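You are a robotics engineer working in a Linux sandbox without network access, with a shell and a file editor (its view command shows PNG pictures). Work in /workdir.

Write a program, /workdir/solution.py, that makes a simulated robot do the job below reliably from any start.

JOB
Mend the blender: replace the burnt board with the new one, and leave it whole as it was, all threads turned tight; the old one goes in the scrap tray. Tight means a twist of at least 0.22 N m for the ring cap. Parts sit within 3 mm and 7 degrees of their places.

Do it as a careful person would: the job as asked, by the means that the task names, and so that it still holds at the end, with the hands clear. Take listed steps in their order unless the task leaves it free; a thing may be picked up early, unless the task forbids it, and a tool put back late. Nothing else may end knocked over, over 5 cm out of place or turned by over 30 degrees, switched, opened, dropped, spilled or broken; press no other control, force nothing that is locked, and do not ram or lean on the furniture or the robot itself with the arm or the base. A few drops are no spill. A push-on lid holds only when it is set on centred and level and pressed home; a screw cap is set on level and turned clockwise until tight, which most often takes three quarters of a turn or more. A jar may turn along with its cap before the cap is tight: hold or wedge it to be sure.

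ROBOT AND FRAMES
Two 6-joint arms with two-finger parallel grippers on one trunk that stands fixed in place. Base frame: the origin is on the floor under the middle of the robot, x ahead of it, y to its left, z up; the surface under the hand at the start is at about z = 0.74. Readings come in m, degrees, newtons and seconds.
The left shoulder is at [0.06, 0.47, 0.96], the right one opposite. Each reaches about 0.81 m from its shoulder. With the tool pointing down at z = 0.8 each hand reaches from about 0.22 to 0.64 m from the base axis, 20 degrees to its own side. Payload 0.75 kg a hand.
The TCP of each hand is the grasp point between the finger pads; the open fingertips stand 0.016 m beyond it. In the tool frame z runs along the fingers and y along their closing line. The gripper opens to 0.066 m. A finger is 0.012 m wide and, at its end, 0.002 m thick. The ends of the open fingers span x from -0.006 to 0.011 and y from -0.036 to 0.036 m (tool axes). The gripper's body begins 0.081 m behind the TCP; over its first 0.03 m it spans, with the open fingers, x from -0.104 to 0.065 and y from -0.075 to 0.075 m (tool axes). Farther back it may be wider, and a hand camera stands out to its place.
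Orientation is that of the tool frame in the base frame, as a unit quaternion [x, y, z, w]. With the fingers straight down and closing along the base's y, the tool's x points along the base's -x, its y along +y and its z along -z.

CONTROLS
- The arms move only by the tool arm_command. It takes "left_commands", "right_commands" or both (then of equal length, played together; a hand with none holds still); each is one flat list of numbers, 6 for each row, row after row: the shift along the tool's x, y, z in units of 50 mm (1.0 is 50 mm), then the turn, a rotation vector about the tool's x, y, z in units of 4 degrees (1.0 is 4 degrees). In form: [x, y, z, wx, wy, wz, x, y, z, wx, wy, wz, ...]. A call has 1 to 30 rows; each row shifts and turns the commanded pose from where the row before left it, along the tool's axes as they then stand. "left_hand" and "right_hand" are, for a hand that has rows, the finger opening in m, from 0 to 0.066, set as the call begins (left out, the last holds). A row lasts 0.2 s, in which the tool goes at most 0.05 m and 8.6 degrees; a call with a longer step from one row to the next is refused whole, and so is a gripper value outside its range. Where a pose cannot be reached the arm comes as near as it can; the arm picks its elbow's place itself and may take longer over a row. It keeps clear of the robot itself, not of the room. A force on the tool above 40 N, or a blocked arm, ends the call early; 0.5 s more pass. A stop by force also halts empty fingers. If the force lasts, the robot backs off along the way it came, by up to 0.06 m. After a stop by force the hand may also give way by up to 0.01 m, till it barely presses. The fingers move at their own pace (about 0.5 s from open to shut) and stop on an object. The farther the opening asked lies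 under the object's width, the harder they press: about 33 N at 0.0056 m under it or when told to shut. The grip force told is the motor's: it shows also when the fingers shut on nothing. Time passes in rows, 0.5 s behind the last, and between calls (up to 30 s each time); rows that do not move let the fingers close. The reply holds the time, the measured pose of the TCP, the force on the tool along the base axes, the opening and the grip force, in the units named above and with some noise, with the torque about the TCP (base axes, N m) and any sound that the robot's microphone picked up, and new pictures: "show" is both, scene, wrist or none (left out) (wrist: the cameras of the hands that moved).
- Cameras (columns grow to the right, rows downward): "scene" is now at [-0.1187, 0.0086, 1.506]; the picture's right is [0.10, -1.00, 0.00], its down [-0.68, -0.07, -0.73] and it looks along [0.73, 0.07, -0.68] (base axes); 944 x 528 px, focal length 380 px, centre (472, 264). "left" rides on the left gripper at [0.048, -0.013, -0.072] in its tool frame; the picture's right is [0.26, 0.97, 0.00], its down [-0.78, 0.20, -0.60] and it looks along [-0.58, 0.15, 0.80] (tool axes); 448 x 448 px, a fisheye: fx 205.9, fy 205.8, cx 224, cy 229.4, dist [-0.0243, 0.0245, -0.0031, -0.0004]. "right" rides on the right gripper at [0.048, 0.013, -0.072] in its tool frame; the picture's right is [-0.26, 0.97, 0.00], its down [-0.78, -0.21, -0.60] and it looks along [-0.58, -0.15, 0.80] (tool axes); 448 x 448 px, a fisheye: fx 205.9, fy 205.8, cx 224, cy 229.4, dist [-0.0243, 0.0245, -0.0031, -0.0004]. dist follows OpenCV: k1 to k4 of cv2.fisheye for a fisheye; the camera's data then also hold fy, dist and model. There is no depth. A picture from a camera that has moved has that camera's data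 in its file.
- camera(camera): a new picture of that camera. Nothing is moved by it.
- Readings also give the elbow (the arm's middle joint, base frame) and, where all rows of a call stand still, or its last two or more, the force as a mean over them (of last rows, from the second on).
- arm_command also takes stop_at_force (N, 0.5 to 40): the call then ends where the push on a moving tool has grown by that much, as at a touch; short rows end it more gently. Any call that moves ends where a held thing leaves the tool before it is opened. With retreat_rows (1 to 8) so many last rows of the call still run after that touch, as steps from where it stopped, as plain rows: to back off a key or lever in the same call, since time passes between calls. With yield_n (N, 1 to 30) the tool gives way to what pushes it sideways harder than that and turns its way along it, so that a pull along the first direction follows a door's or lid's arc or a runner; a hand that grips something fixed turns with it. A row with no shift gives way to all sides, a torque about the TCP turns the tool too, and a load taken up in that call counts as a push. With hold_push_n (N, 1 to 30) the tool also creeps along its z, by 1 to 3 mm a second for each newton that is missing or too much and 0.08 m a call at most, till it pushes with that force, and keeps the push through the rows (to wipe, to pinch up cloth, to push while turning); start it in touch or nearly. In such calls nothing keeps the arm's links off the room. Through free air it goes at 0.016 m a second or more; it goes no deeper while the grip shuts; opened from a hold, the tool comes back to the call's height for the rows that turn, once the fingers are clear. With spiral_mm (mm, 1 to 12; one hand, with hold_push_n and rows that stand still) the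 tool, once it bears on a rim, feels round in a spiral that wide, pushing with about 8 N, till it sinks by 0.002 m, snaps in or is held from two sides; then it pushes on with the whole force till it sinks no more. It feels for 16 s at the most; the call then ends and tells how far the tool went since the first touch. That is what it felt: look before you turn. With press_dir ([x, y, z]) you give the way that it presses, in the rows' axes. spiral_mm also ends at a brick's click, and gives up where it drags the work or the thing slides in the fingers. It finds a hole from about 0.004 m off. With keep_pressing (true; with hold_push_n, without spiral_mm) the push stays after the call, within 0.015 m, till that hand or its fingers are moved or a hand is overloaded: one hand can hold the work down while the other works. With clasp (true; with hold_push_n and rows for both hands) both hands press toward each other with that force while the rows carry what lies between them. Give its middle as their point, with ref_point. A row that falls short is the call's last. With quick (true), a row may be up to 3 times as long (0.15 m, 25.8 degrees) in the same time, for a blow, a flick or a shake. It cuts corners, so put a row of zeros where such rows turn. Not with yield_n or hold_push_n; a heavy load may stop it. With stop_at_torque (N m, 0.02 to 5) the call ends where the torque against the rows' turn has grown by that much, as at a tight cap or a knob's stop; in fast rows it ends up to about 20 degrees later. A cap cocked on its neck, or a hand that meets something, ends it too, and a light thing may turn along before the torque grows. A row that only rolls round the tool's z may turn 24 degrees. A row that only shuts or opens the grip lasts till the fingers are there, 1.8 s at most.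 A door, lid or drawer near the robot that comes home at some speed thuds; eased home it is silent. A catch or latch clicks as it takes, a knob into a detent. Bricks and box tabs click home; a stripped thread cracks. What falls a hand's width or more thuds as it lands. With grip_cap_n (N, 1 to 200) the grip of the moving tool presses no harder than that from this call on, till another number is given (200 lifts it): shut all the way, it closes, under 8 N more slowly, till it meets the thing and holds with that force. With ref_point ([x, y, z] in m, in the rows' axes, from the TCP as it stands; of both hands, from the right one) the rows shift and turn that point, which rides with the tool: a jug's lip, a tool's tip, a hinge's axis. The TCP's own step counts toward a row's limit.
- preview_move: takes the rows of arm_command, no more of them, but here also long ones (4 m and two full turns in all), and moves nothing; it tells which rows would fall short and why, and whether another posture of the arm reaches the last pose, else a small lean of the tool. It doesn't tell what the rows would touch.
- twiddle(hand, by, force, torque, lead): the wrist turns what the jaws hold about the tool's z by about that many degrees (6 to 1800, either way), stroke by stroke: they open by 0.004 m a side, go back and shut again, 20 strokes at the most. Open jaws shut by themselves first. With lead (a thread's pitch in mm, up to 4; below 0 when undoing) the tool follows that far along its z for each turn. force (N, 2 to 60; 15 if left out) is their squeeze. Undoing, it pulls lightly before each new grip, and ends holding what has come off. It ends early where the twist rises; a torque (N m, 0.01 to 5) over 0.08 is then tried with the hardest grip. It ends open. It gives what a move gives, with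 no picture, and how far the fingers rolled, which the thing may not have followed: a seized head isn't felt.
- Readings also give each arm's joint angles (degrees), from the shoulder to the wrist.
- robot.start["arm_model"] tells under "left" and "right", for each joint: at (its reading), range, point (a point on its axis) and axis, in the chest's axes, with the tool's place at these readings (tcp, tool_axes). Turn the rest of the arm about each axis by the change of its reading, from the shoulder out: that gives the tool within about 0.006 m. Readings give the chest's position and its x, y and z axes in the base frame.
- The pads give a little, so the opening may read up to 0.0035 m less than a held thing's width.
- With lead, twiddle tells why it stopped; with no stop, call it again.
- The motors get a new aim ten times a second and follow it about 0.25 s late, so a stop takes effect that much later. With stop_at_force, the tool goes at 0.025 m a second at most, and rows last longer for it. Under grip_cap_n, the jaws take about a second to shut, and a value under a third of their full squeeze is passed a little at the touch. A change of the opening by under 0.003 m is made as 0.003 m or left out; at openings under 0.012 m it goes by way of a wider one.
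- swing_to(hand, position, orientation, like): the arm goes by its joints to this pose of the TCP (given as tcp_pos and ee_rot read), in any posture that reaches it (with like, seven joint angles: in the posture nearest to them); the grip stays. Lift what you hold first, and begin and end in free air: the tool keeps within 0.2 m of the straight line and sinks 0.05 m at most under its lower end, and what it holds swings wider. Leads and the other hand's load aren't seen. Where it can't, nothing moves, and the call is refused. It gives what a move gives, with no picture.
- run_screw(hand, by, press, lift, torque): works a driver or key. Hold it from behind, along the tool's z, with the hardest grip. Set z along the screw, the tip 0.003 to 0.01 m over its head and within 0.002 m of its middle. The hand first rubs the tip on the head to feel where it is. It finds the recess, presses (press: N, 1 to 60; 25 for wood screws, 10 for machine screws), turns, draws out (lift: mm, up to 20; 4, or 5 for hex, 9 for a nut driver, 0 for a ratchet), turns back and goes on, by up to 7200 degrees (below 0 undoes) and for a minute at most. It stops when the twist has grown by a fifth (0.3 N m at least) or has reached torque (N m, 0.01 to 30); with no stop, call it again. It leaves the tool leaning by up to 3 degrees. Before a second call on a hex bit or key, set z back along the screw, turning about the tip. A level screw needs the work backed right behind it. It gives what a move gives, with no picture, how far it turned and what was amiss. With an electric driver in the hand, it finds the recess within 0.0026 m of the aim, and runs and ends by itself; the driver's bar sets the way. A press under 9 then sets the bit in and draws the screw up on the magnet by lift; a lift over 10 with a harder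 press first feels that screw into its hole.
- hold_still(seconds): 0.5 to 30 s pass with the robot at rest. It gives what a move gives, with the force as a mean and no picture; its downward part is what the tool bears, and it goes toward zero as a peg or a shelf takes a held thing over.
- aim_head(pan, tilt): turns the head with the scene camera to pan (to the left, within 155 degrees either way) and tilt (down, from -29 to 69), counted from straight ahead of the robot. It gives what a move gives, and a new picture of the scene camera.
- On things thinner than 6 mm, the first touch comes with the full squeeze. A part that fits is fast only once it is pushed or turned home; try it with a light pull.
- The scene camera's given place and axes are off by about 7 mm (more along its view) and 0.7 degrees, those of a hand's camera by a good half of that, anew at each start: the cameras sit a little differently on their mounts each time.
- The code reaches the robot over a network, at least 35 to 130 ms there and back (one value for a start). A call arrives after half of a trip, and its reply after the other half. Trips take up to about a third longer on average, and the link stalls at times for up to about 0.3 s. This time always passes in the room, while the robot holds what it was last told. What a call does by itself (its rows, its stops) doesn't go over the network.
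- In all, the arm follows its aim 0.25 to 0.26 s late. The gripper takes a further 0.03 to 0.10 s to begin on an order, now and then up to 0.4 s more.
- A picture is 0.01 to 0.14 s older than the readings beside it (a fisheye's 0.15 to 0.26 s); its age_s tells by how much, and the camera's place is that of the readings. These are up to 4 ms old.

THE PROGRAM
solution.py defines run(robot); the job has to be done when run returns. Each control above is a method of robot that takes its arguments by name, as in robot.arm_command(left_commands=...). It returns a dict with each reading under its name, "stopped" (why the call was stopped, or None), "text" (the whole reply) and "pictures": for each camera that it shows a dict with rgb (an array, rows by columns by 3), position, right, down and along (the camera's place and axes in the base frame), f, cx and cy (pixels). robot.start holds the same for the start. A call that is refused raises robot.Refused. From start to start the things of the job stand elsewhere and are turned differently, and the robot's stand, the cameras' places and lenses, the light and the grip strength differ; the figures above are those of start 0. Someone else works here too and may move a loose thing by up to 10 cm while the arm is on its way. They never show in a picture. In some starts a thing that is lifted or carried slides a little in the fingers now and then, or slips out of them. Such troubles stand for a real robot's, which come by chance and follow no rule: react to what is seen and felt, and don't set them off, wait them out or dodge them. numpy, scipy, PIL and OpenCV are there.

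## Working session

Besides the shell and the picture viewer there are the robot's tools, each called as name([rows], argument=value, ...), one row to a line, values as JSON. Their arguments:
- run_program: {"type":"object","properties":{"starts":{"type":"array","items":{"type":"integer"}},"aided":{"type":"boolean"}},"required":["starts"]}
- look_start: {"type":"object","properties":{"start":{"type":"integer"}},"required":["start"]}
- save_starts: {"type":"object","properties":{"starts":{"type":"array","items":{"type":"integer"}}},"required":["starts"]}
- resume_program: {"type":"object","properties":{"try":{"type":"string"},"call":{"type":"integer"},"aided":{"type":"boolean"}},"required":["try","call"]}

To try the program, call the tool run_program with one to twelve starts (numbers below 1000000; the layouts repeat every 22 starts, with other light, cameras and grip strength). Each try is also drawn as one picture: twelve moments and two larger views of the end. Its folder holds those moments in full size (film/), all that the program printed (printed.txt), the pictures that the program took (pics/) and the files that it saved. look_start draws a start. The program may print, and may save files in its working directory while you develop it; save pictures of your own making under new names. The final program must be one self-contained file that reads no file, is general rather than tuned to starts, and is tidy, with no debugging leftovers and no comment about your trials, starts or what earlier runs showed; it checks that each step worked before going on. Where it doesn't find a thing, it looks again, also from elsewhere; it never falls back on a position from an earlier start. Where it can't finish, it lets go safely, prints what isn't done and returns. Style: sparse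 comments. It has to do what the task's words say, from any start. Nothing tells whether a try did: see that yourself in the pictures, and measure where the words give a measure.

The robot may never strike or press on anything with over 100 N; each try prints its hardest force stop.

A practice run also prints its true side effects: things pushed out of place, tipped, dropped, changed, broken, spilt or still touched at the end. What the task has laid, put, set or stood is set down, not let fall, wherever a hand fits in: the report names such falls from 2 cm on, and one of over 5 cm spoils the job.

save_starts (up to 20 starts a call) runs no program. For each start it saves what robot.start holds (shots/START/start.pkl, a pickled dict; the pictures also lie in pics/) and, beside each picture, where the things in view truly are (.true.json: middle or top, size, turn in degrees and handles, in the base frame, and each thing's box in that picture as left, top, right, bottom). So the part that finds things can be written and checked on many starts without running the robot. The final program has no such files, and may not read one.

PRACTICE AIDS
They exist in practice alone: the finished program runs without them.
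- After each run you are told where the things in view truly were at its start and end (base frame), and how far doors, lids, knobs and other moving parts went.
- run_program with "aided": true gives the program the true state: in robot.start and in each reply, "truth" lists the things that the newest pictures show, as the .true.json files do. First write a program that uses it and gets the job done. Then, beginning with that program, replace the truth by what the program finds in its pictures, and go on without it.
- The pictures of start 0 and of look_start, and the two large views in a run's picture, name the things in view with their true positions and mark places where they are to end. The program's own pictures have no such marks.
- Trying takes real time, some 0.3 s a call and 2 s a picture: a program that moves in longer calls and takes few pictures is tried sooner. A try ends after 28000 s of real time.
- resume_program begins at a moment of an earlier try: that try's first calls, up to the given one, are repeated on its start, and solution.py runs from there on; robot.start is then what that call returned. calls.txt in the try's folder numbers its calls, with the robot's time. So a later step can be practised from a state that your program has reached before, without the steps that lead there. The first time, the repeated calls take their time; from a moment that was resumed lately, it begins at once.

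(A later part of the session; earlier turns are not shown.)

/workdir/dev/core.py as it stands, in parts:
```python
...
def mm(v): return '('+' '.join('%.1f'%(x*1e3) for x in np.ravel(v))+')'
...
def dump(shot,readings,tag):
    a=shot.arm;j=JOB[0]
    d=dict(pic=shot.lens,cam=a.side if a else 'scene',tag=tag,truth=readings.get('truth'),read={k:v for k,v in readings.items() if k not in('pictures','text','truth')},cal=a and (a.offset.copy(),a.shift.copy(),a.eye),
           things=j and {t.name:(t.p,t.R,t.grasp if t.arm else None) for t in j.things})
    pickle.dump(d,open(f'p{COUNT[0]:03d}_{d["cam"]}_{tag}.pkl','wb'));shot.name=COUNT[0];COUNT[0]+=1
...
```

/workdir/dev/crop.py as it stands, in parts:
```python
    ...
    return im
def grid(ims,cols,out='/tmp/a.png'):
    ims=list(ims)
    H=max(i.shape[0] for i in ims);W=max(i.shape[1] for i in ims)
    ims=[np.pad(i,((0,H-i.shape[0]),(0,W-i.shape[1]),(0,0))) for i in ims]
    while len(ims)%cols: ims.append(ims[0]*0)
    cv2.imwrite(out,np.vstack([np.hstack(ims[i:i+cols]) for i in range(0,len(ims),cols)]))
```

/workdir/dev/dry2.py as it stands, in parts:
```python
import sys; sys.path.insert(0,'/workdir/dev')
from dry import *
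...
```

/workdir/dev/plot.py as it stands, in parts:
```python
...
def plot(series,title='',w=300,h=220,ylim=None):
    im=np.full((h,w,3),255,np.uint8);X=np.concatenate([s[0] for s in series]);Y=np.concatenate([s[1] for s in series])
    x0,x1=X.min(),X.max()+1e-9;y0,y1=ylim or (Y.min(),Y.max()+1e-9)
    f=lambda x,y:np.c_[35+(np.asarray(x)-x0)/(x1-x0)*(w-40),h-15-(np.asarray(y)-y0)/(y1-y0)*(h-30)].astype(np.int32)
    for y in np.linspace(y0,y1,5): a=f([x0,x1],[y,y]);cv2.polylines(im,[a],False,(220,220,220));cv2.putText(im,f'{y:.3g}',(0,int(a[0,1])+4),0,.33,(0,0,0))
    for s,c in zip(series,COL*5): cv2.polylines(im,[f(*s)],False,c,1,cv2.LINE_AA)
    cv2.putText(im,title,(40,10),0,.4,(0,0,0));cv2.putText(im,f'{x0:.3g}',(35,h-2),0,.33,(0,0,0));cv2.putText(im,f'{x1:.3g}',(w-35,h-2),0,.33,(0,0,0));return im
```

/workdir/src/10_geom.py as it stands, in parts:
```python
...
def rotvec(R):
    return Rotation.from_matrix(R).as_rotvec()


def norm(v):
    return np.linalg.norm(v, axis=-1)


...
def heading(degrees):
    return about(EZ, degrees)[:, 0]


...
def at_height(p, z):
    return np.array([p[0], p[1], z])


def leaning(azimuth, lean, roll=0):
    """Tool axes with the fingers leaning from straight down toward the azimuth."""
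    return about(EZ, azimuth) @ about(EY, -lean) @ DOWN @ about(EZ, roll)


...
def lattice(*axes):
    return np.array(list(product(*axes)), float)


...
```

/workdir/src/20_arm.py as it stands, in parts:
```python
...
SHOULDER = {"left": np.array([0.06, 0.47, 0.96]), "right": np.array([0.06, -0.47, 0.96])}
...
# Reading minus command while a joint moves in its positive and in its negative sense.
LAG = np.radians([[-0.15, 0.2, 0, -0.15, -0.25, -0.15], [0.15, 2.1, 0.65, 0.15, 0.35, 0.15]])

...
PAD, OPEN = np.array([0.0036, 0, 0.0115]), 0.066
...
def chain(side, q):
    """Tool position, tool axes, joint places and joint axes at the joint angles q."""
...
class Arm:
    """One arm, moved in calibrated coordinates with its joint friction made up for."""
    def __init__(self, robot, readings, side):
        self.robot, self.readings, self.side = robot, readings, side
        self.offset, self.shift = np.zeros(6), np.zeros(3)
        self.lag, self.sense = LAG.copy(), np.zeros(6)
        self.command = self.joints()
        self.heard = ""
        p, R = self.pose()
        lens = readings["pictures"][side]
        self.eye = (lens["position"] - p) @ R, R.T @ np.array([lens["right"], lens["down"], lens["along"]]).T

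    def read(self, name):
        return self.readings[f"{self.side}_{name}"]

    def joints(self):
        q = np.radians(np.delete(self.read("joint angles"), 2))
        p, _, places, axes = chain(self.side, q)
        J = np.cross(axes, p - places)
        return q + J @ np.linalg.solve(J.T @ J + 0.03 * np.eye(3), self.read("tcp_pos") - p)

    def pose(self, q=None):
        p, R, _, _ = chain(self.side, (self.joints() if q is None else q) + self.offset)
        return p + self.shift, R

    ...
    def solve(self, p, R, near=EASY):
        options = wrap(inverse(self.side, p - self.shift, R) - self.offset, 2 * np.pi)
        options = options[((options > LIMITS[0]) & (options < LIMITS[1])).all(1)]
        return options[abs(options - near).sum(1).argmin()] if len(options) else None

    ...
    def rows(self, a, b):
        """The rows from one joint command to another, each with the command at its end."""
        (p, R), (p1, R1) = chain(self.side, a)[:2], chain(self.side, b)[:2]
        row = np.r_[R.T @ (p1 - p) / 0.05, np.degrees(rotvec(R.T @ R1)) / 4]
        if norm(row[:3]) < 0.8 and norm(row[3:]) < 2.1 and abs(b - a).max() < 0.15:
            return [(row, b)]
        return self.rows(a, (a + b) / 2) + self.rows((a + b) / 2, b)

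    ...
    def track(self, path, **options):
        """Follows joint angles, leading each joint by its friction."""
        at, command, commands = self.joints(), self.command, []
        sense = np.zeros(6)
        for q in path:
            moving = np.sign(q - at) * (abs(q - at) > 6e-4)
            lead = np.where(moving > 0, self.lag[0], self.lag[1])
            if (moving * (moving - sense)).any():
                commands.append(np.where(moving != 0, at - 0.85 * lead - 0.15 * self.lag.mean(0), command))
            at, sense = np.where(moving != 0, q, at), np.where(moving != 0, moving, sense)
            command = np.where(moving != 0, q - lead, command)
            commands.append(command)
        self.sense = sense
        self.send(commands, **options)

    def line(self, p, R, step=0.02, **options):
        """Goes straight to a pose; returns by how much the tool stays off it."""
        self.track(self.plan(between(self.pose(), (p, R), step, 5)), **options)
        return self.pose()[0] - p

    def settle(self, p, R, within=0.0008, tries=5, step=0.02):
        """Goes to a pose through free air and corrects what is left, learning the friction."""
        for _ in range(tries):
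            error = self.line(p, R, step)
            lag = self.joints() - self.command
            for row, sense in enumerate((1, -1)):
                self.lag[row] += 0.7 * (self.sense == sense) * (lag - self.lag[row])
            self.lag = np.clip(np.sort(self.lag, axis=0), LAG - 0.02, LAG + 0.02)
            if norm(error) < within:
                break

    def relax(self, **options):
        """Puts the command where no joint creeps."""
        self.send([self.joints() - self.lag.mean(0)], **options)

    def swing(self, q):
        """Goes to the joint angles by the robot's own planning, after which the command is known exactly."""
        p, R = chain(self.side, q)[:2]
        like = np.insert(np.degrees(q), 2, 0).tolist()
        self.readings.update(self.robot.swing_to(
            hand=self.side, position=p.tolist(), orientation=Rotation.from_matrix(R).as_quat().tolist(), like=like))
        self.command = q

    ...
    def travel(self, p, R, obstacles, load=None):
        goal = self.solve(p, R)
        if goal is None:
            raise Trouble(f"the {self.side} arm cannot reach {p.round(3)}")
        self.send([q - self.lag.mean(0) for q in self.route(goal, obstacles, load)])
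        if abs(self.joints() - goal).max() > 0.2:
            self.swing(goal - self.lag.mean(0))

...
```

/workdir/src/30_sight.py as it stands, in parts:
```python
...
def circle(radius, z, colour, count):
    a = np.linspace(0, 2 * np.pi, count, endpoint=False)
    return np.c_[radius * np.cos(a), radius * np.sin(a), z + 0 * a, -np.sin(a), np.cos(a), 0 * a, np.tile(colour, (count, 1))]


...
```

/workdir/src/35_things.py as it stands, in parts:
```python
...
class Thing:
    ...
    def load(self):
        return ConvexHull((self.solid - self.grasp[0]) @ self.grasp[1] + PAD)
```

```bash
cd /workdir; cat dev/plot.py; cat > dev/t_id.py <<'EOF'
import sys;sys.path.insert(0,'/workdir/dev')
from core import *
out=pickle.load(open(sys.argv[1],'rb'))
W,H=300,260;im=np.full((3*H,6*W,3),255,np.uint8)
for i,n in enumerate('ABC'):
    d=[o for o in out if o[0][0]==n];c=np.degrees([o[2] for o in d]);q=np.degrees([o[3] for o in d]);c0=c[0]
    for j in range(6):
        s=[.9,3,1.5,1.2,1.4,1.2][j]
        P=lambda a,b:(int(j*W+W/2+(a-c0[j])/s*W/2.1),int(i*H+H/2-(b-c0[j]-LAG.mean(0)[j]*57.3)/s*H/2.1))
        cv2.line(im,P(c0[j]-s,c0[j]-s),P(c0[j]+s,c0[j]+s),(200,200,200));cv2.rectangle(im,(j*W,i*H),(j*W+W,i*H+H),(0,0,0))
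        cv2.putText(im,'%s j%d +-%.1f'%(n,j+1,s),(j*W+4,i*H+14),0,.45,(0,0,0))
        for k,o in enumerate(d):
            col={'stair':(200,0,0),'hold':(0,160,0),'rand':(0,0,255),'rand2':(0,160,255),'0':(0,0,0)}[o[0][1:]]
            cv2.circle(im,P(c[k,j],q[k,j]),2,col,-1)
            if o[0][1:]=='stair': cv2.line(im,P(c[k-1,j],q[k-1,j]),P(c[k,j],q[k,j]),col)
cv2.imwrite('/tmp/a.png',im)
EOF
python dev/t_id.py runs/033_start6/ident.pkl; cp /tmp/a.png /tmp/b.png; python dev/t_id.py runs/033_start4/ident.pkl
```

```text
import numpy as np,cv2
COL=[(200,0,0),(0,0,220),(0,150,0),(200,0,200),(0,150,200),(100,100,100),(0,0,0),(200,200,0)]
def plot(series,title='',w=300,h=220,ylim=None):
    im=np.full((h,w,3),255,np.uint8);X=np.concatenate([s[0] for s in series]);Y=np.concatenate([s[1] for s in series])
    x0,x1=X.min(),X.max()+1e-9;y0,y1=ylim or (Y.min(),Y.max()+1e-9)
    f=lambda x,y:np.c_[35+(np.asarray(x)-x0)/(x1-x0)*(w-40),h-15-(np.asarray(y)-y0)/(y1-y0)*(h-30)].astype(np.int32)
    for y in np.linspace(y0,y1,5): a=f([x0,x1],[y,y]);cv2.polylines(im,[a],False,(220,220,220));cv2.putText(im,f'{y:.3g}',(0,int(a[0,1])+4),0,.33,(0,0,0))
    for s,c in zip(series,COL*5): cv2.polylines(im,[f(*s)],False,c,1,cv2.LINE_AA)
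    cv2.putText(im,title,(40,10),0,.4,(0,0,0));cv2.putText(im,f'{x0:.3g}',(35,h-2),0,.33,(0,0,0));cv2.putText(im,f'{x1:.3g}',(w-35,h-2),0,.33,(0,0,0));return im
```

View /tmp/b.png

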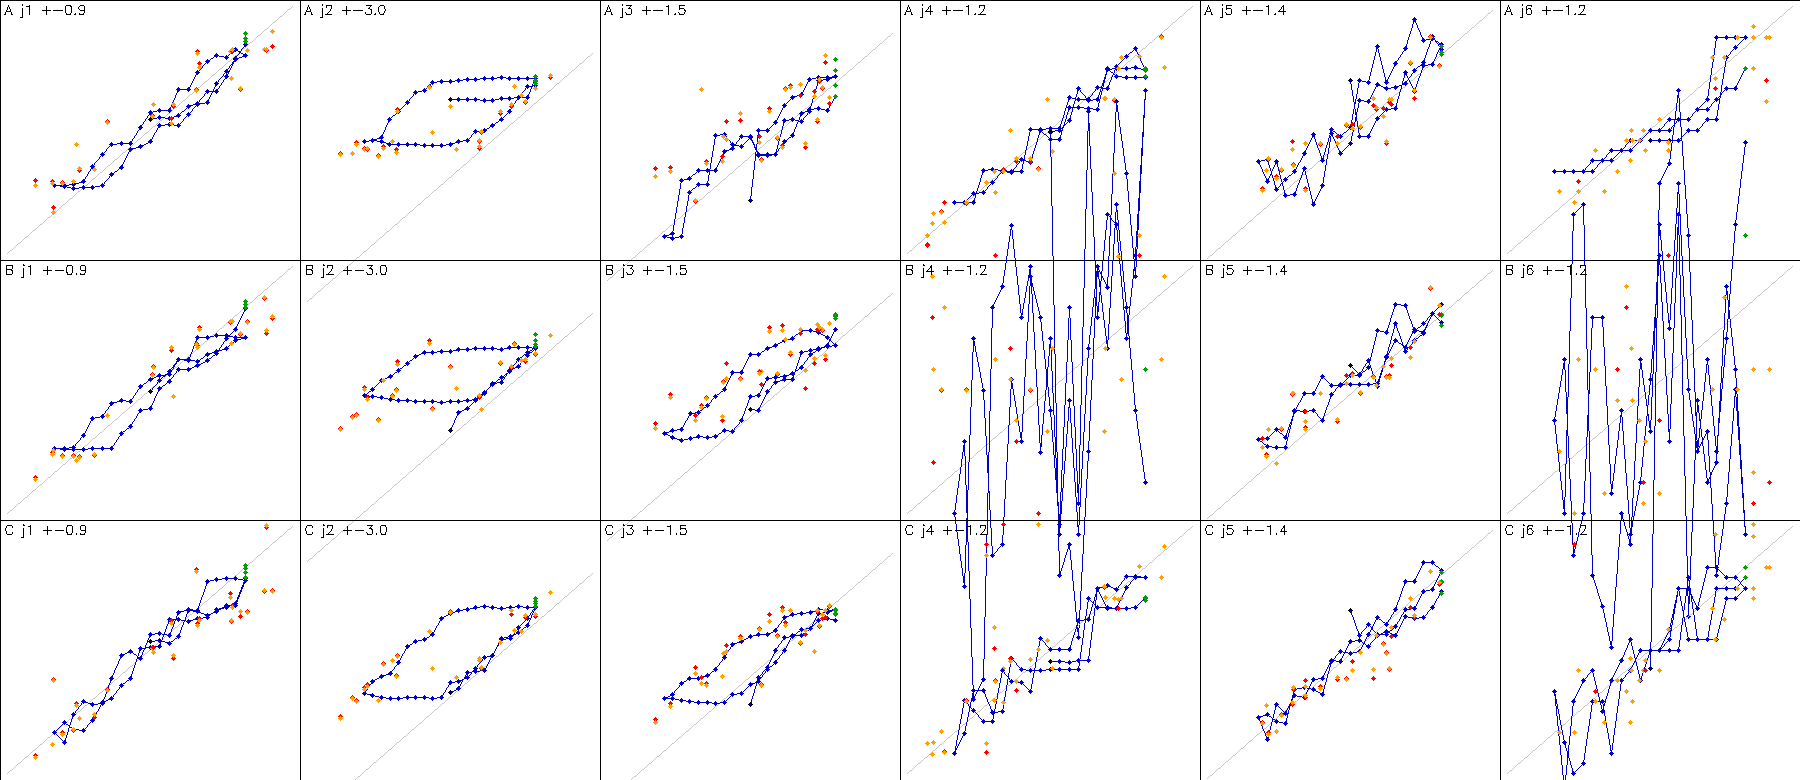

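View /tmp/a.png

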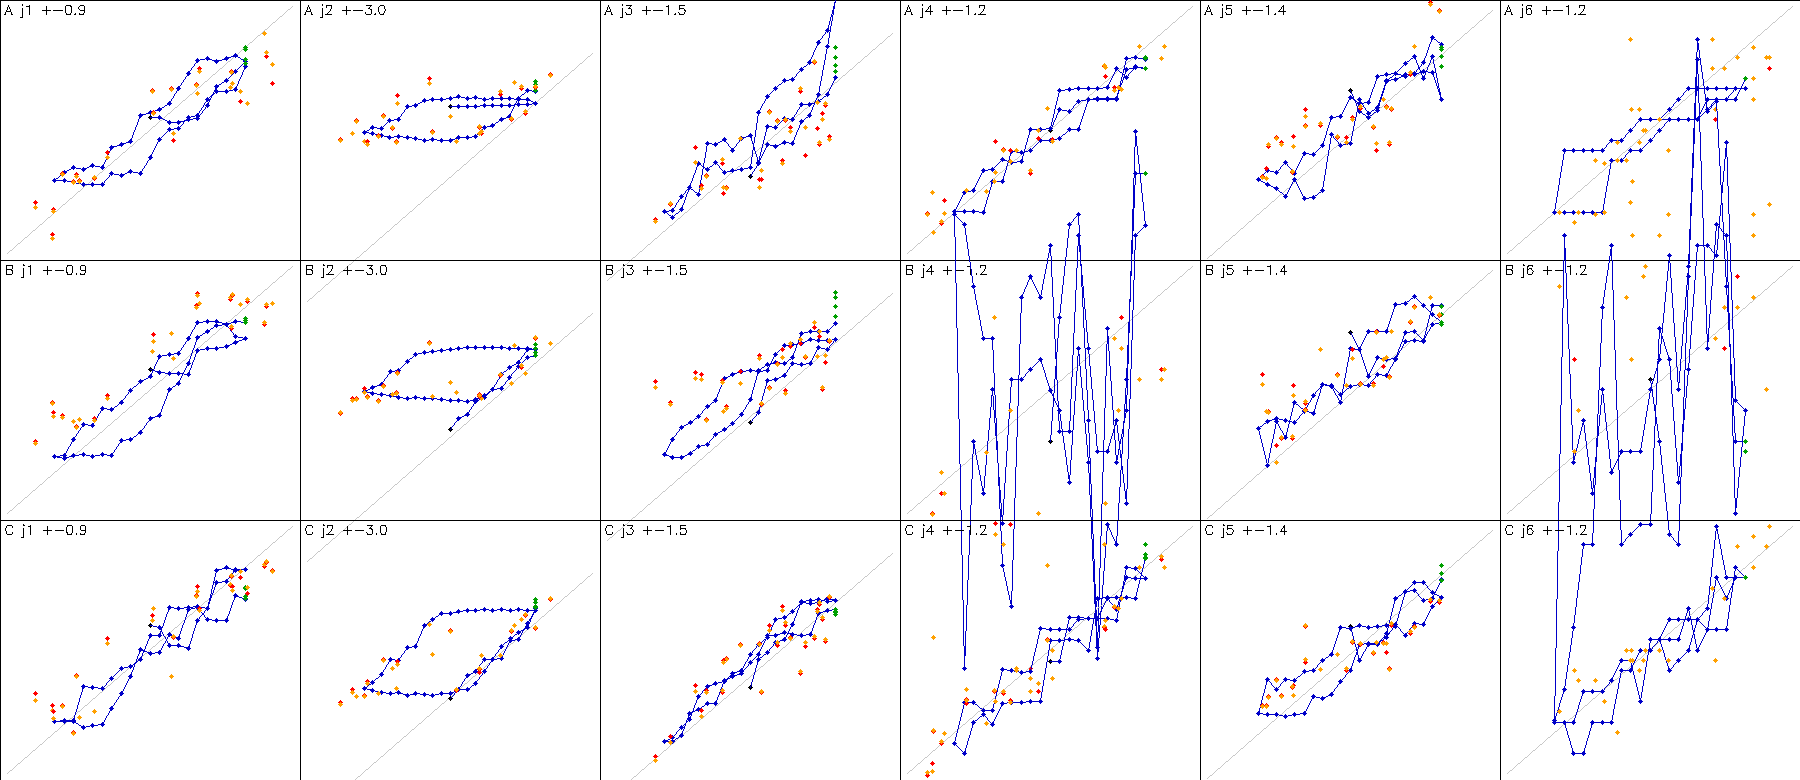

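```bash
cd /workdir; cat > dev/t_id2.py <<'EOF'
import sys;sys.path.insert(0,'/workdir/dev')
from core import *
from plot import plot
out=pickle.load(open(sys.argv[1],'rb'));rows=[]
for n in 'ABC':
    d=[o for o in out if o[0][0]==n];c=np.array([o[2] for o in d]);q=np.array([o[3] for o in d]);F=np.array([o[4] for o in d]);tau=[];err=[]
    for qq,cc,f in zip(q,c,F):
        p,R,pl,ax=chain('left',qq);J=np.hstack([np.cross(ax,p-pl),ax]);tau.append(-J@f)
        c2=cc.copy();c2[1]=qq[1];p2,R2=chain('left',c2)[:2];err.append(np.r_[(p-p2)*1e3,np.degrees(rotvec(R@R2.T))])
    tau=np.array(tau);err=np.array(err);k=np.arange(len(d));ims=[]
    for j in range(6):
        x=np.degrees(c-q)[:,j];A=np.c_[x,np.ones(len(x))];w=np.linalg.lstsq(A,tau[:,j],rcond=None)[0]
        print(n,j+1,'k %.2f Nm/deg off %.2f resid %.3f sd tau %.3f'%(*w,np.std(A@w-tau[:,j]),tau[:,j].std()),'q',np.degrees(q[0,j]).round())
        ims.append(plot([(k,tau[:,j]/[7,2.6,4,.7,.7,.25][j]),(k,x)],'%s j%d tau/k, cmd-q'%(n,j+1),w=600,h=200))
    rows.append(np.vstack(ims))
cv2.imwrite('/tmp/a.png',np.hstack(rows))
EOF
python dev/t_id2.py runs/033_start6/ident.pkl
```

```text
A 1 k 0.77 Nm/deg off 0.03 resid 0.278 sd tau 0.297 q -8.0
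A 2 k 0.46 Nm/deg off 0.59 resid 1.073 sd tau 1.150 q 31.0
A 3 k 1.29 Nm/deg off 0.50 resid 1.931 sd tau 1.975 q 54.0
A 4 k 0.17 Nm/deg off 0.00 resid 0.127 sd tau 0.130 q -0.0
A 5 k 1.78 Nm/deg off 0.54 resid 1.428 sd tau 1.488 q 96.0
A 6 k 0.05 Nm/deg off -0.00 resid 0.027 sd tau 0.029 q -0.0
B 1 k 0.35 Nm/deg off -0.05 resid 0.423 sd tau 0.425 q -8.0
B 2 k 1.65 Nm/deg off 1.88 resid 0.650 sd tau 1.756 q 39.0
B 3 k 4.02 Nm/deg off 1.47 resid 0.830 sd tau 1.394 q 87.0
B 4 k -0.01 Nm/deg off 0.01 resid 0.035 sd tau 0.037 q 2.0
B 5 k 1.46 Nm/deg off 0.17 resid 0.500 sd tau 0.581 q 8.0
B 6 k 0.01 Nm/deg off 0.01 resid 0.040 sd tau 0.043 q -3.0
C 1 k 0.53 Nm/deg off -0.02 resid 0.233 sd tau 0.245 q -8.0
C 2 k 1.03 Nm/deg off 0.86 resid 0.553 sd tau 0.985 q 12.0
C 3 k 3.08 Nm/deg off 0.49 resid 0.948 sd tau 1.285 q 123.0
C 4 k 0.19 Nm/deg off 0.01 resid 0.089 sd tau 0.095 q -0.0
C 5 k 0.77 Nm/deg off -0.03 resid 0.668 sd tau 0.682 q 43.0
C 6 k 0.01 Nm/deg off 0.01 resid 0.036 sd tau 0.036 q -0.0
```

View /tmp/a.png

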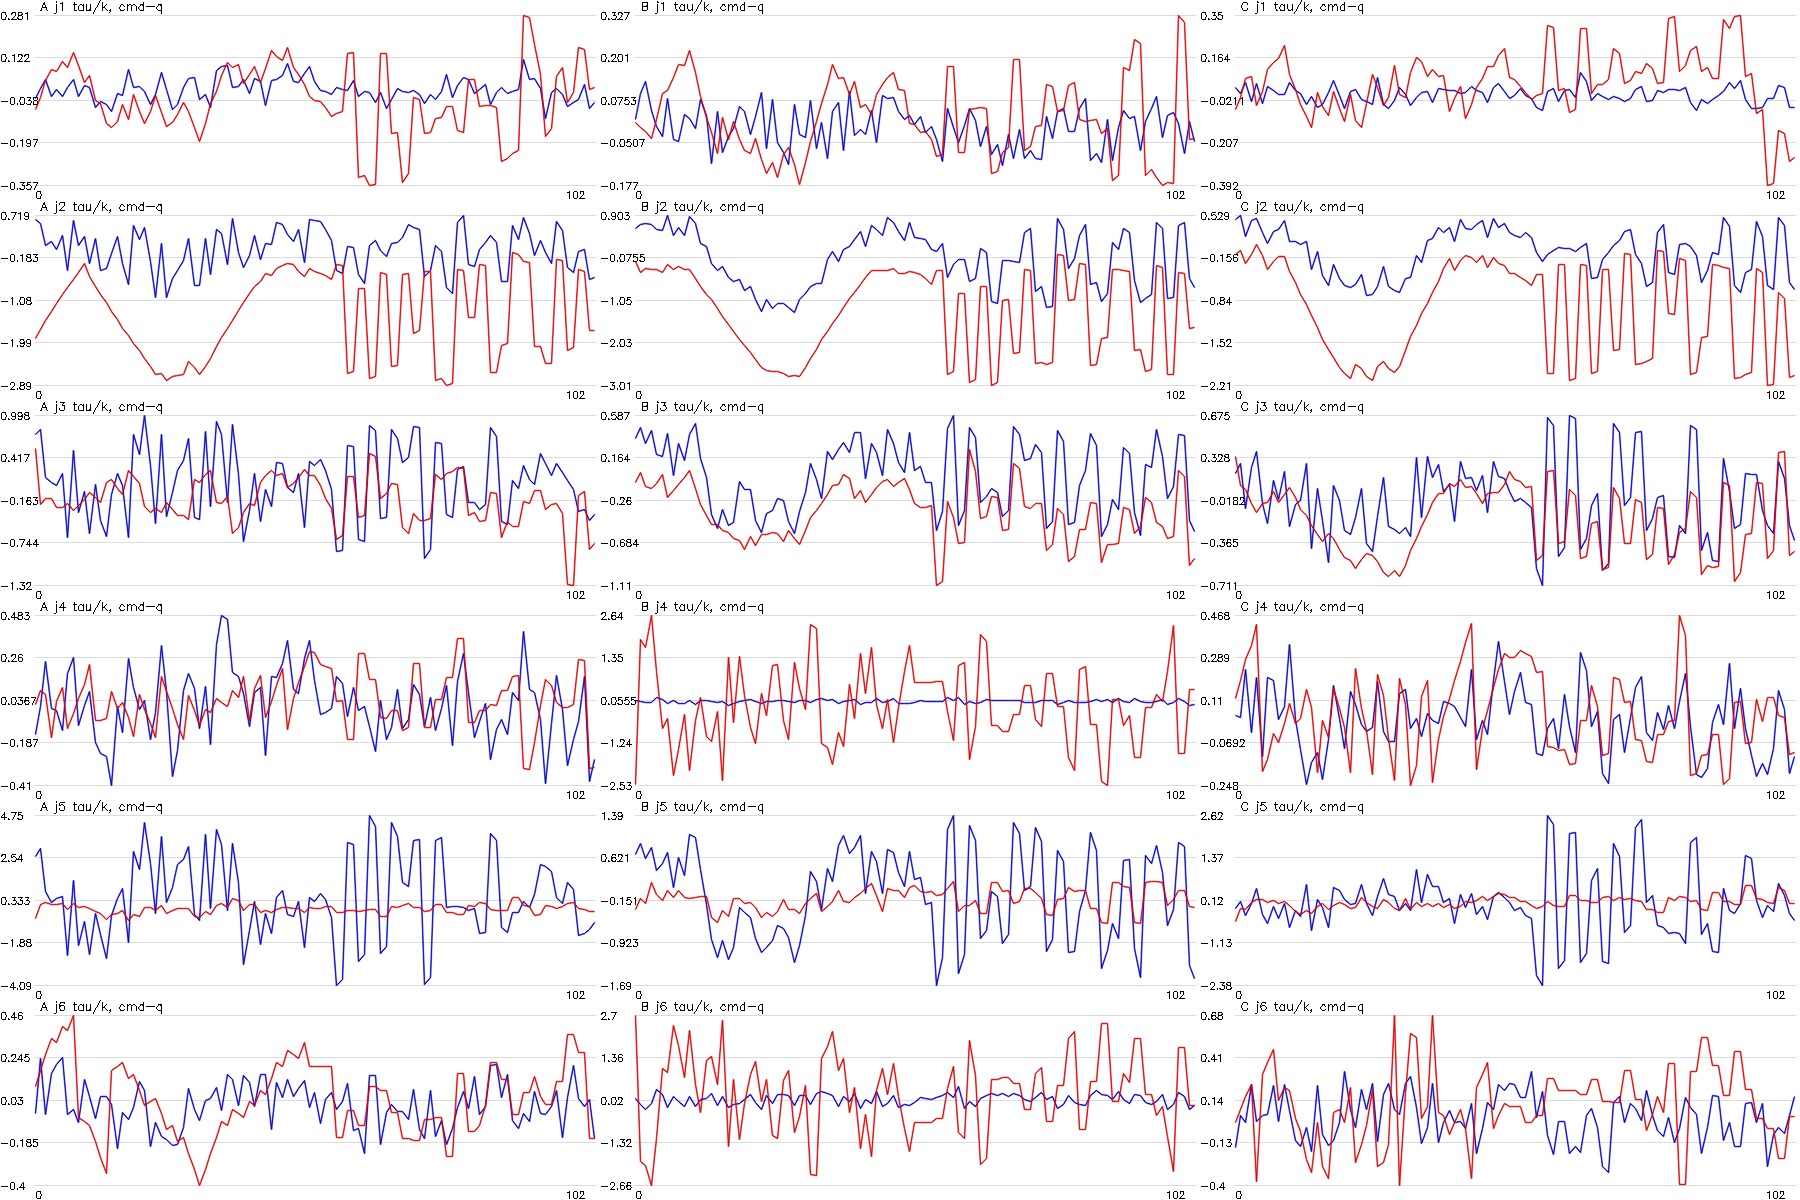

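```bash
cd /workdir; cat > dev/ident.py <<'EOF'
from core import *
def ident(robot):
    rd=dict(robot.start);a=Arm(robot,rd,'left');out=[]
    def rec(tag): out.append((tag,rd['t'],np.array(a.read('tcp_pos')),a.joints(),np.array(a.read('ee_rot'))))
    def go(rows,tag,**k):
        r=robot.arm_command(left_commands=np.ravel(rows).tolist(),**k);rd.update(r);rec(tag)
        if r['stopped']: print(tag,r['stopped'])
    S=SHOULDER['left'];Z=np.zeros(6);E=np.eye(6)
    q=a.solve(at_height(S+heading(8)*.6,1.05),leaning(8,45));a.swing(q)
    q=a.solve(at_height(S+heading(8)*.6,.86),leaning(8,35));a.swing(q);rec('start')
    for k in range(14): go([E[1]*1e-4*(-1)**k],'tiny')
    for k in range(14): go([E[1]*4e-3*(-1)**k],'0.2mm')
    for k in range(14): go([E[5]*.25*(-1)**k],'roll')
    for k in range(14): go([E[1]*.01,-E[1]*.01,Z,Z],'thereback')
    for k in range(20): go([E[1]*.3*(-1)**k,Z],'y15-1')
    for k in range(20): go([E[1]*.05*(-1)**k]*6+[Z],'y15-6')
    for k in range(20): go([E[1]*.06*(-1)**k]*5+[E[1]*1e-4*(-1)**j for j in range(6)],'y15-5+tiny')
    up=np.r_[chain('left',q)[1][2],0,0,0]
    for k in range(20): go([up*.1*(-1)**k]*8+[Z],'z40-8')
    for k in range(12): go([up*.1*(-1)**k]*8+[Z],'z40-8 stopf',stop_at_force=30)
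    for k in range(12): go([up*.1*(-1)**k]*8+[Z],'z40-8 yield',yield_n=20)
    for k in range(14):
        rd.update(robot.swing_to(hand='left',position=(chain('left',q)[0]+EY*.02*(k%2)).tolist(),orientation=Rotation.from_matrix(chain('left',q)[1]).as_quat().tolist()));rec('swing')
    pickle.dump(out,open('ident.pkl','wb'))
EOF
python -c "import solution"
```

```text
(no output)
```

run_program(starts=[6], aided=true)

```text
start 6: the program ran to its end; ended at 289 s after 176 calls; force stops 0; side effects: none; picture: runs/034_start6/film.png
truly, at the start (base frame, m): new board middle [0.481, 0.225, 0.744], turned 4.0 degrees; handle shell middle [0.42, 0.12, 0.903], turned -90.0 degrees; ring cap middle [0.42, 0.12, 0.947], turned -90.0 degrees; top knob middle [0.42, 0.12, 0.96], turned -90.0 degrees; scrap tray top [0.46, -0.18, 0.744], turned -90.0 degrees; blender body middle [0.42, 0.12, 0.854], turned -90.0 degrees; scrap tray middle [0.46, -0.18, 0.757], turned -90.0 degrees; board block middle [0.48, 0.32, 0.748], turned -90.0 degrees
truly, at the end (base frame, m): new board middle [0.481, 0.225, 0.744], turned 4.0 degrees; handle shell middle [0.42, 0.12, 0.903], turned -90.0 degrees; ring cap middle [0.42, 0.12, 0.947], turned -90.0 degrees; top knob middle [0.42, 0.12, 0.96], turned -90.0 degrees; scrap tray top [0.46, -0.18, 0.744], turned -90.0 degrees; board block middle [0.48, 0.32, 0.748], turned -90.0 degrees; blender body middle [0.42, 0.12, 0.854], turned -90.0 degrees; scrap tray middle [0.46, -0.18, 0.757], turned -90.0 degrees
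```

```bash
cd /workdir; cat > dev/t_id3.py <<'EOF'
import sys;sys.path.insert(0,'/workdir/dev')
from core import *
out=pickle.load(open(sys.argv[1],'rb'));p0=out[0][2];R0=chain('left',out[0][3])[1]
np.set_printoptions(precision=2)
for tag in dict.fromkeys(o[0] for o in out[1:]):
    d=[o for o in out if o[0]==tag];P=np.array([np.r_[(o[2]-p0)*1e3,np.degrees(rotvec(chain('left',o[3])[1]@R0.T))] for o in d]);Q=np.degrees([o[3] for o in d])
    print(tag,'dt %.1f'%np.diff([o[1] for o in d]).mean())
    for k in (0,1): print('   mean',P[2+k::2].mean(0),'sd',P[2+k::2].std(0),'q sd',Q[2+k::2].std(0))
    print('   y',P[:,1].round(1))
EOF
python dev/t_id3.py runs/034_start6/ident.pkl
```

```text
tiny dt 0.8
   mean [-1.18 -0.1  -3.1   0.03  0.18 -0.03] sd [0.31 0.08 0.87 0.07 0.1  0.05] q sd [0.01 0.05 0.05 0.09 0.02 0.  ]
   mean [-1.23 -0.12 -3.3   0.03  0.19 -0.04] sd [0.27 0.09 0.85 0.07 0.09 0.05] q sd [0.   0.06 0.05 0.09 0.03 0.  ]
   y [ 0.   0.  -0.2 -0.2 -0.1 -0.1 -0.1 -0.2 -0.2 -0.2  0.   0.   0.   0. ]
0.2mm dt 0.8
   mean [-1.88  0.4  -5.43  0.31  0.4  -0.19] sd [0.07 0.08 0.42 0.01 0.03 0.01] q sd [0.01 0.04 0.02 0.05 0.01 0.05]
   mean [-1.87  0.42 -5.55  0.31  0.41 -0.18] sd [0.07 0.07 0.36 0.01 0.03 0.01] q sd [0.01 0.04 0.02 0.05 0.01 0.05]
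   y [0.  0.3 0.3 0.3 0.5 0.4 0.4 0.4 0.3 0.4 0.4 0.5 0.5 0.5]
roll dt 0.8
   mean [-1.98  0.13 -6.7   0.66  0.64 -0.91] sd [0.42 0.32 0.39 0.08 0.11 0.13] q sd [0.01 0.04 0.03 0.18 0.1  0.24]
   mean [-1.68  0.7  -6.53  0.34  0.48 -0.15] sd [0.24 0.28 0.31 0.04 0.07 0.14] q sd [0.01 0.04 0.02 0.21 0.07 0.3 ]
   y [ 0.1  0.1 -0.3  0.6 -0.3  0.7  0.2  0.3  0.5  1.   0.4  1.1  0.3  0.5]
thereback dt 1.4
   mean [-2.17  0.55 -7.67  0.21  0.75 -0.12] sd [0.09 0.13 0.33 0.05 0.05 0.06] q sd [0.01 0.04 0.04 0.   0.05 0.07]
   mean [-2.15  0.55 -7.77  0.19  0.76 -0.1 ] sd [0.1  0.16 0.33 0.01 0.06 0.01] q sd [0.01 0.04 0.04 0.   0.05 0.  ]
   y [0.6 0.6 0.7 0.7 0.4 0.3 0.4 0.4 0.5 0.5 0.6 0.7 0.7 0.7]
y15-1 dt 1.0
   mean [-4.31 13.59 -9.08  0.19  0.89 -0.2 ] sd [0.18 0.59 0.4  0.02 0.04 0.03] q sd [0.07 0.03 0.04 0.1  0.04 0.14]
   mean [-2.56  1.38 -9.22  0.18  0.94 -0.08] sd [0.14 0.62 0.4  0.03 0.02 0.03] q sd [0.07 0.05 0.05 0.11 0.05 0.14]
   y [14.1  1.3 13.1  1.1 13.6  0.5 12.2  0.5 13.5  1.1 13.9  1.4 14.1  2.1 14.2  2.4 13.7  1.5 14.   1.8]
y15-6 dt 2.0
   mean [ -4.64  13.74 -10.27   0.14   1.02  -0.19] sd [0.19 0.35 0.45 0.02 0.03 0.02] q sd [0.04 0.03 0.04 0.06 0.04 0.08]
   mean [ -2.89   1.79 -10.38   0.17   1.06  -0.07] sd [0.2  0.23 0.39 0.03 0.02 0.02] q sd [0.03 0.03 0.04 0.06 0.04 0.07]
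   y [14.3  1.8 14.1  1.4 13.4  2.1 14.1  1.7 14.1  2.1 14.   1.7 13.3  1.9 13.2  1.6 13.9  1.6 13.6  2. ]
y15-5+tiny dt 2.8
   mean [ -4.73  14.06 -10.97   0.14   1.08  -0.2 ] sd [0.11 0.28 0.21 0.02 0.02 0.02] q sd [0.03 0.02 0.03 0.05 0.04 0.07]
   mean [ -2.82   1.52 -11.11   0.16   1.11  -0.08] sd [0.13 0.35 0.2  0.03 0.02 0.03] q sd [0.04 0.02 0.04 0.05 0.04 0.07]
   y [14.   1.  13.6  1.1 13.9  1.8 14.4  2.3 14.   1.5 14.4  1.2 14.4  1.6 13.7  1.6 14.1  1.4 14.   1.2]
z40-8 dt 2.4
   mean [-5.77  0.23 10.08 -0.08  2.89 -0.12] sd [0.58 0.12 0.51 0.02 0.02 0.05] q sd [0.01 0.13 0.18 0.03 0.08 0.07]
   mean [-0.17  0.96 -1.02  0.28  0.22 -0.11] sd [0.52 0.12 0.96 0.03 0.06 0.04] q sd [0.01 0.15 0.17 0.03 0.09 0.07]
   y [0.3 0.9 0.4 0.7 0.2 1.  0.1 0.9 0.1 0.9 0.2 0.9 0.4 1.1 0.1 1.  0.3 1.1 0.3 1. ]
z40-8 stopf dt 2.4
   mean [-5.38  0.04 10.1  -0.06  2.9  -0.11] sd [0.42 0.08 0.58 0.04 0.04 0.04] q sd [0.01 0.03 0.12 0.04 0.08 0.05]
   mean [-0.2   0.7  -1.42  0.34  0.21 -0.15] sd [0.23 0.14 0.35 0.03 0.   0.03] q sd [0.01 0.05 0.05 0.04 0.04 0.  ]
   y [ 0.1  0.9  0.1  0.7 -0.1  0.5  0.1  0.6  0.   0.9  0.1  0.8]
z40-8 yield dt 2.4
   mean [-5.16  0.32  9.68 -0.05  2.91 -0.16] sd [0.15 0.17 0.3  0.   0.03 0.01] q sd [0.01 0.03 0.05 0.   0.04 0.  ]
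   mean [-0.16  1.16 -2.18  0.32  0.29 -0.15] sd [0.29 0.1  0.66 0.01 0.09 0.01] q sd [0.01 0.07 0.05 0.   0.04 0.  ]
   y [0.  0.8 0.1 1.  0.2 1.2 0.3 1.3 0.6 1.1 0.4 1.2]
swing dt 0.9
   mean [-1.23  1.85 -7.17  0.12  0.76 -0.03] sd [0.26 0.22 0.73 0.01 0.08 0.02] q sd [0.03 0.06 0.04 0.04 0.04 0.04]
   mean [-3.15 18.68 -6.23  0.23  0.68 -0.17] sd [0.42 0.25 0.74 0.02 0.07 0.03] q sd [0.03 0.04 0.09 0.04 0.05 0.08]
   y [ 1.2 18.9  1.7 18.3  1.6 19.   2.3 18.5  1.8 19.   1.9 18.7  1.8 18.6]
```

```bash
cd /workdir; cat > dev/ident.py <<'EOF'
from core import *
def ident(robot):
    rd=dict(robot.start);a=Arm(robot,rd,'left');out=[]
    def rec(tag): out.append((tag,rd['t'],np.array(a.read('tcp_pos')),a.joints(),np.array(a.read('ee_rot'))))
    def go(rows,tag,**k):
        r=robot.arm_command(left_commands=np.ravel(rows).tolist(),**k);rd.update(r);rec(tag)
        if r['stopped']: print(tag,r['stopped'])
    S=SHOULDER['left'];Z=np.zeros(6);E=np.eye(6)
    q=a.solve(at_height(S+heading(8)*.6,1.05),leaning(8,55));a.swing(q)
    q=a.solve(at_height(S+heading(8)*.62,.83),leaning(8,45));a.swing(q-LAG.mean(0));rec('start')
    N=10
    for k in range(N): go([E[1]*.1*(-1)**k],'y5')
    for k in range(N): go([E[2]*.1*(-1)**k],'z5')
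    for s in (1e-4,.01,.05,.25,2):
        for k in range(N): go([E[5]*s*(-1)**k,Z],'roll %g'%(s*4))
    for s in (.01,.05,.25):
        for k in range(N): go([E[4]*s*(-1)**k,Z],'pitch %g'%(s*4))
    for k in range(N): go([E[4]*.25*(-1)**k,E[2]*.01,-E[2]*.01,Z],'pitch1+shift')
    for k in range(N): go([E[4]*.05*(-1)**k]*5+[Z],'pitch 5x.2')
    for k in range(N): go([E[4]*.25,-E[4]*.25,Z],'pitch thereback')
    for k in range(N): go([(E[4]*.05+E[2]*.1)*(-1)**k,Z],'pitch.2+z5')
    for k in range(N): go([E[2]*.1*(-1)**k],'z5 again')
    pickle.dump(out,open('ident.pkl','wb'))
EOF
python -c "import solution"; cat > dev/t_id3.py <<'EOF'
import sys;sys.path.insert(0,'/workdir/dev')
from core import *
out=pickle.load(open(sys.argv[1],'rb'));p0=out[0][2];R0=chain('left',out[0][3])[1]
np.set_printoptions(precision=2)
for tag in dict.fromkeys(o[0] for o in out[1:]):
    d=[o for o in out if o[0]==tag];P=np.array([np.r_[(o[2]-p0)*1e3,np.degrees(rotvec(chain('left',o[3])[1]@R0.T))] for o in d]);Q=np.degrees([o[3] for o in d])
    print('%-16s'%tag,'sd',(P[2::2].std(0)+P[3::2].std(0))/2,'j4',Q[:,3].round(1))
EOF
```

```text
(no output)
```

run_program(starts=[6], aided=true)

```text
start 6: the program ran to its end; ended at 161 s after 152 calls; force stops 0; side effects: none; picture: runs/035_start6/film.png
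truly, at the start (base frame, m): new board middle [0.481, 0.225, 0.744], turned 4.0 degrees; handle shell middle [0.42, 0.12, 0.903], turned -90.0 degrees; ring cap middle [0.42, 0.12, 0.947], turned -90.0 degrees; top knob middle [0.42, 0.12, 0.96], turned -90.0 degrees; scrap tray top [0.46, -0.18, 0.744], turned -90.0 degrees; blender body middle [0.42, 0.12, 0.854], turned -90.0 degrees; scrap tray middle [0.46, -0.18, 0.757], turned -90.0 degrees; board block middle [0.48, 0.32, 0.748], turned -90.0 degrees
truly, at the end (base frame, m): new board middle [0.481, 0.225, 0.744], turned 4.0 degrees; handle shell middle [0.42, 0.12, 0.903], turned -90.0 degrees; ring cap middle [0.42, 0.12, 0.947], turned -90.0 degrees; top knob middle [0.42, 0.12, 0.96], turned -90.0 degrees; scrap tray top [0.46, -0.18, 0.744], turned -90.0 degrees; board block middle [0.48, 0.32, 0.748], turned -90.0 degrees; blender body middle [0.42, 0.12, 0.854], turned -90.0 degrees; scrap tray middle [0.46, -0.18, 0.757], turned -90.0 degrees
```

```bash
cd /workdir; python dev/t_id3.py runs/035_start6/ident.pkl
```

```text
y5               sd [0.14 0.26 0.26 0.03 0.03 0.03] j4 [ 2.7  0.1  2.2  0.1  2.7  0.2  2.5 -0.1  2.2  0.2]
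z5               sd [0.7  0.24 0.89 0.03 0.13 0.02] j4 [ 0.1 -0.2 -0.3 -0.1 -0.3 -0.2 -0.3 -0.3 -0.3 -0.6]
roll 0.0004      sd [0.08 0.26 0.07 0.   0.01 0.02] j4 [-0.7 -0.7 -0.7 -0.7 -0.7 -0.7 -0.7 -0.7 -0.7 -0.7]
roll 0.04        sd [0.1  0.04 0.19 0.02 0.03 0.02] j4 [-0.7 -0.7 -0.7 -0.7 -0.7 -0.7 -0.7 -0.7 -0.7 -0.7]
roll 0.2         sd [0.05 0.05 0.05 0.01 0.01 0.  ] j4 [-0.7 -0.1 -1.4 -1.6 -1.6 -1.6 -1.6 -1.6 -1.6 -1.6]
roll 1           sd [0.21 0.51 0.1  0.03 0.03 0.19] j4 [ 0.7 -0.6 -2.5 -1.1 -2.9  1.1 -1.   0.7 -0.6  1.1]
roll 8           sd [0.19 0.39 0.24 0.08 0.04 0.11] j4 [-0.7  0.1 -1.5 -0.3 -0.8  1.   0.3 -0.5 -0.9  0.9]
pitch 0.04       sd [0.05 0.07 0.04 0.   0.03 0.01] j4 [0.9 0.7 0.7 0.7 0.7 0.7 0.7 0.7 0.7 0.7]
pitch 0.2        sd [0.08 0.06 0.1  0.03 0.01 0.04] j4 [-0.6 -0.6 -0.6 -0.6 -0.6 -0.6 -0.6 -0.6 -0.6 -0.6]
pitch 1          sd [0.29 0.38 0.33 0.04 0.15 0.13] j4 [ 1.  -2.1 -0.3 -0.3 -0.8 -0.2 -1.1 -0.5 -1.2  1.6]
pitch1+shift     sd [0.4  0.25 0.35 0.09 0.19 0.1 ] j4 [ 1.1 -0.4 -0.9 -1.  -0.1  0.5  0.  -0.6  0.1 -0.6]
pitch 5x.2       sd [0.42 0.74 0.43 0.14 0.14 0.23] j4 [ 0.   2.   0.6 -2.7  0.2 -0.3  0.9 -2.4 -1.6  2.3]
pitch thereback  sd [0.57 0.49 0.5  0.09 0.19 0.12] j4 [-1.1  0.8 -0.5  2.3 -1.2  0.3  0.1 -0.4  0.8  1.8]
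pitch.2+z5       sd [0.51 0.1  0.71 0.04 0.1  0.03] j4 [1.3 1.  0.8 0.9 0.7 0.6 0.7 0.9 0.8 0.9]
z5 again         sd [0.31 0.15 0.52 0.02 0.07 0.04] j4 [0.8 0.8 0.8 0.8 0.7 0.6 0.6 0.6 1.1 1. ]
```

```bash
cd /workdir
cat > dev/t_id4.py <<'EOF'
import sys;sys.path.insert(0,'/workdir/dev')
from core import *
np.set_printoptions(precision=2)
for f in sys.argv[1:]:
  out=pickle.load(open(f,'rb'))
  for n in 'ABC':
    d=[o for o in out if o[0][0]==n];c=np.degrees([o[2] for o in d]);q=np.degrees([o[3] for o in d]);dq=np.diff(q,axis=0);lag=(q-c)[1:];dc=np.diff(c,axis=0)
    print(f[5:15],n,'lo',np.array([np.median(lag[(dq[:,j]>.05)&(dc[:,j]>0),j]) for j in range(6)]),'hi',np.array([np.median(lag[(dq[:,j]<-.05)&(dc[:,j]<0),j]) for j in range(6)]))
EOF
python dev/t_id4.py runs/033_start{6,4}/ident.pkl
python - <<'EOF'
import re
s=open('/workdir/src/20_arm.py').read()
a=s.index("    def settle(");b=s.index("    def relax(")
s=s[:a]+'''    def error(self, p, R, point):
        at, axes = self.pose()
        return at + axes @ point - p - R @ point

    def nudge(self, p, R, point=PAD):
        """Aims a point of the tool at its place in a near pose by a row without a turn, as those are the most exact."""
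        q = self.joints()
        lag = q - self.command
        self.band += lag - np.clip(lag, *self.band)
        at, axes, places, pivots = chain(self.side, self.command)
        drive = np.linalg.pinv(np.hstack([np.cross(pivots, at - places), pivots]))[:3]
        at, axes, places, pivots = chain(self.side, q + self.offset)
        effect = np.hstack([np.cross(pivots, at + axes @ point - places), 0.02 * pivots])
        wanted, shift = np.r_[-self.error(p, R, point), 0.02 * rotvec(R @ axes.T)], 0
        for step in (0.002, 0.0005, 0.0001):
            shifts = shift + step * CUBE
            lags = lag - shifts @ drive
            misses = (np.clip(lags, *self.band) - lags) @ effect - wanted
            shift = shifts[(norm(misses)**2 + 0.004 * norm(shifts)**2).argmin()]
        self.send([self.command + shift @ drive], still=1)
        moved, lag = self.joints() - q, self.joints() - self.command
        self.band += (moved > 0.0015) * (lag - self.band[0]) + (moved < -0.0015) * (lag - self.band[1])
        return self.error(p, R, point)

    def settle(self, p, R, within=0.0005, point=PAD, step=0.02, tries=8):
        """Goes to a pose through free air and corrects what is left."""
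        if norm(self.error(p, R, point)) > 0.008 or norm(rotvec(R @ self.pose()[1].T)) > 0.03:
            self.line(p + EZ * 0.002, R, step)
        for _ in range(tries):
            if norm(self.error(p, R, point) * [1, 1, 0.6]) > within:
                self.nudge(p, R, point)

'''+s[b:]
s=s.replace("self.lag, self.sense = LAG.copy(), np.zeros(6)","self.band = SLACK.copy()").replace("self.lag.mean(0)","LAG.mean(0)").replace("self.lag[0], self.lag[1]","*LAG").replace("        self.sense = sense\n","        self.band = SLACK.copy()\n")
s=s.replace("LAG = np.radians([[-0.15, 0.2, 0, -0.15, -0.25, -0.15], [0.15, 2.1, 0.65, 0.15, 0.35, 0.15]])","LAG = np.radians([[-0.1, 0.25, 0.05, -0.1, -0.1, -0.1], [0.1, 2.3, 0.55, 0.1, 0.3, 0.1]])\nSLACK = LAG.mean(0) + 0.7 * (LAG - LAG.mean(0))\nCUBE = lattice(*[range(-8, 9)] * 3)")
open('/workdir/src/20_arm.py','w').write(s)
EOF
cat > dev/ident.py <<'EOF'
from core import *
def ident(robot):
    np.set_printoptions(precision=2)
    rd=dict(robot.start);a=Arm(robot,rd,'left');S=SHOULDER['left'];rng=np.random.default_rng(0);f=open('log.txt','w');out=[]
    _send=a.send
    def send(*x,**k):
        q,c=a.joints(),a.command.copy();_send(*x,**k);out.append((rd['t'],len(x[0]),q,c,a.joints(),a.command.copy()))
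    a.send=send
    for name,(r,z,lean) in dict(A=(.5,.975,0),B=(.62,.80,45),C=(.36,.79,0),D=(.55,.975,14),E=(.45,.80,52),F=(.55,.92,0)).items():
        for k in range(3):
            p=at_height(S+heading(8)*r,z)+rng.normal(0,.005,3);R=leaning(8,lean)
            a.travel(p+EZ*.04+rng.normal(0,.02,3)*FLAT-heading(8)*.04,R,np.array([[2.,2,2,0]]))
            t=p+EZ*.02;e=a.line(t+EZ*.002,R);s=name+' line '+mm(e)+' |'
            for j in range(5): s+=mm(a.nudge(t,R))
            s+='\n   down '
            for j in range(5): t=t-EZ*.004;s+=mm(a.nudge(t,R))
            print(s,'rot',np.degrees(rotvec(a.pose()[1]@R.T)),file=f,flush=True)
    pickle.dump(out,open('ident.pkl','wb'))
EOF
python -c "import solution"
```

```text
033_start6 A lo [-0.08  0.44  0.2  -0.01  0.09 -0.08] hi [ 0.09  2.65  0.24 -0.01  0.23  0.03]
033_start6 B lo [-0.11  0.36  0.13  0.64  0.06  0.88] hi [ 0.08  2.74  0.6  -0.37  0.14 -0.78]
033_start6 C lo [-0.09  0.25 -0.06  0.04 -0.06 -0.06] hi [-0.01  2.02  0.5  -0.02 -0.02 -0.07]
033_start4 A lo [-0.14  0.45  0.07 -0.03  0.09 -0.29] hi [0.1  2.86 0.26 0.05 0.29 0.04]
033_start4 B lo [-0.07  0.29  0.19  0.14  0.14  0.84] hi [ 0.19  2.79  0.55 -0.97  0.35 -1.  ]
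033_start4 C lo [-0.07  0.13  0.14 -0.08 -0.15 -0.07] hi [ 0.05  2.01  0.24 -0.07  0.22  0.02]
```

run_program(starts=[4], aided=true)

```text
start 4: the program ran to its end; ended at 261 s after 217 calls; force stops 0; side effects: none; picture: runs/036_start4/film.png
truly, at the start (base frame, m): new board middle [0.637, 0.351, 0.75], turned -114.0 degrees; handle shell middle [0.52, 0.17, 0.903], turned -90.0 degrees; ring cap middle [0.52, 0.17, 0.947], turned -90.0 degrees; top knob middle [0.52, 0.17, 0.96], turned -90.0 degrees; scrap tray top [0.56, -0.13, 0.744], turned -90.0 degrees; blender body middle [0.52, 0.17, 0.854], turned -90.0 degrees
truly, at the end (base frame, m): new board middle [0.637, 0.351, 0.75], turned -114.0 degrees; handle shell middle [0.52, 0.17, 0.903], turned -90.0 degrees; ring cap middle [0.52, 0.17, 0.947], turned -90.0 degrees; top knob middle [0.52, 0.17, 0.96], turned -90.0 degrees; scrap tray top [0.56, -0.13, 0.744], turned -90.0 degrees; board block middle [0.681, 0.345, 0.748], turned -103.0 degrees; blender body middle [0.52, 0.17, 0.854], turned -90.0 degrees
```

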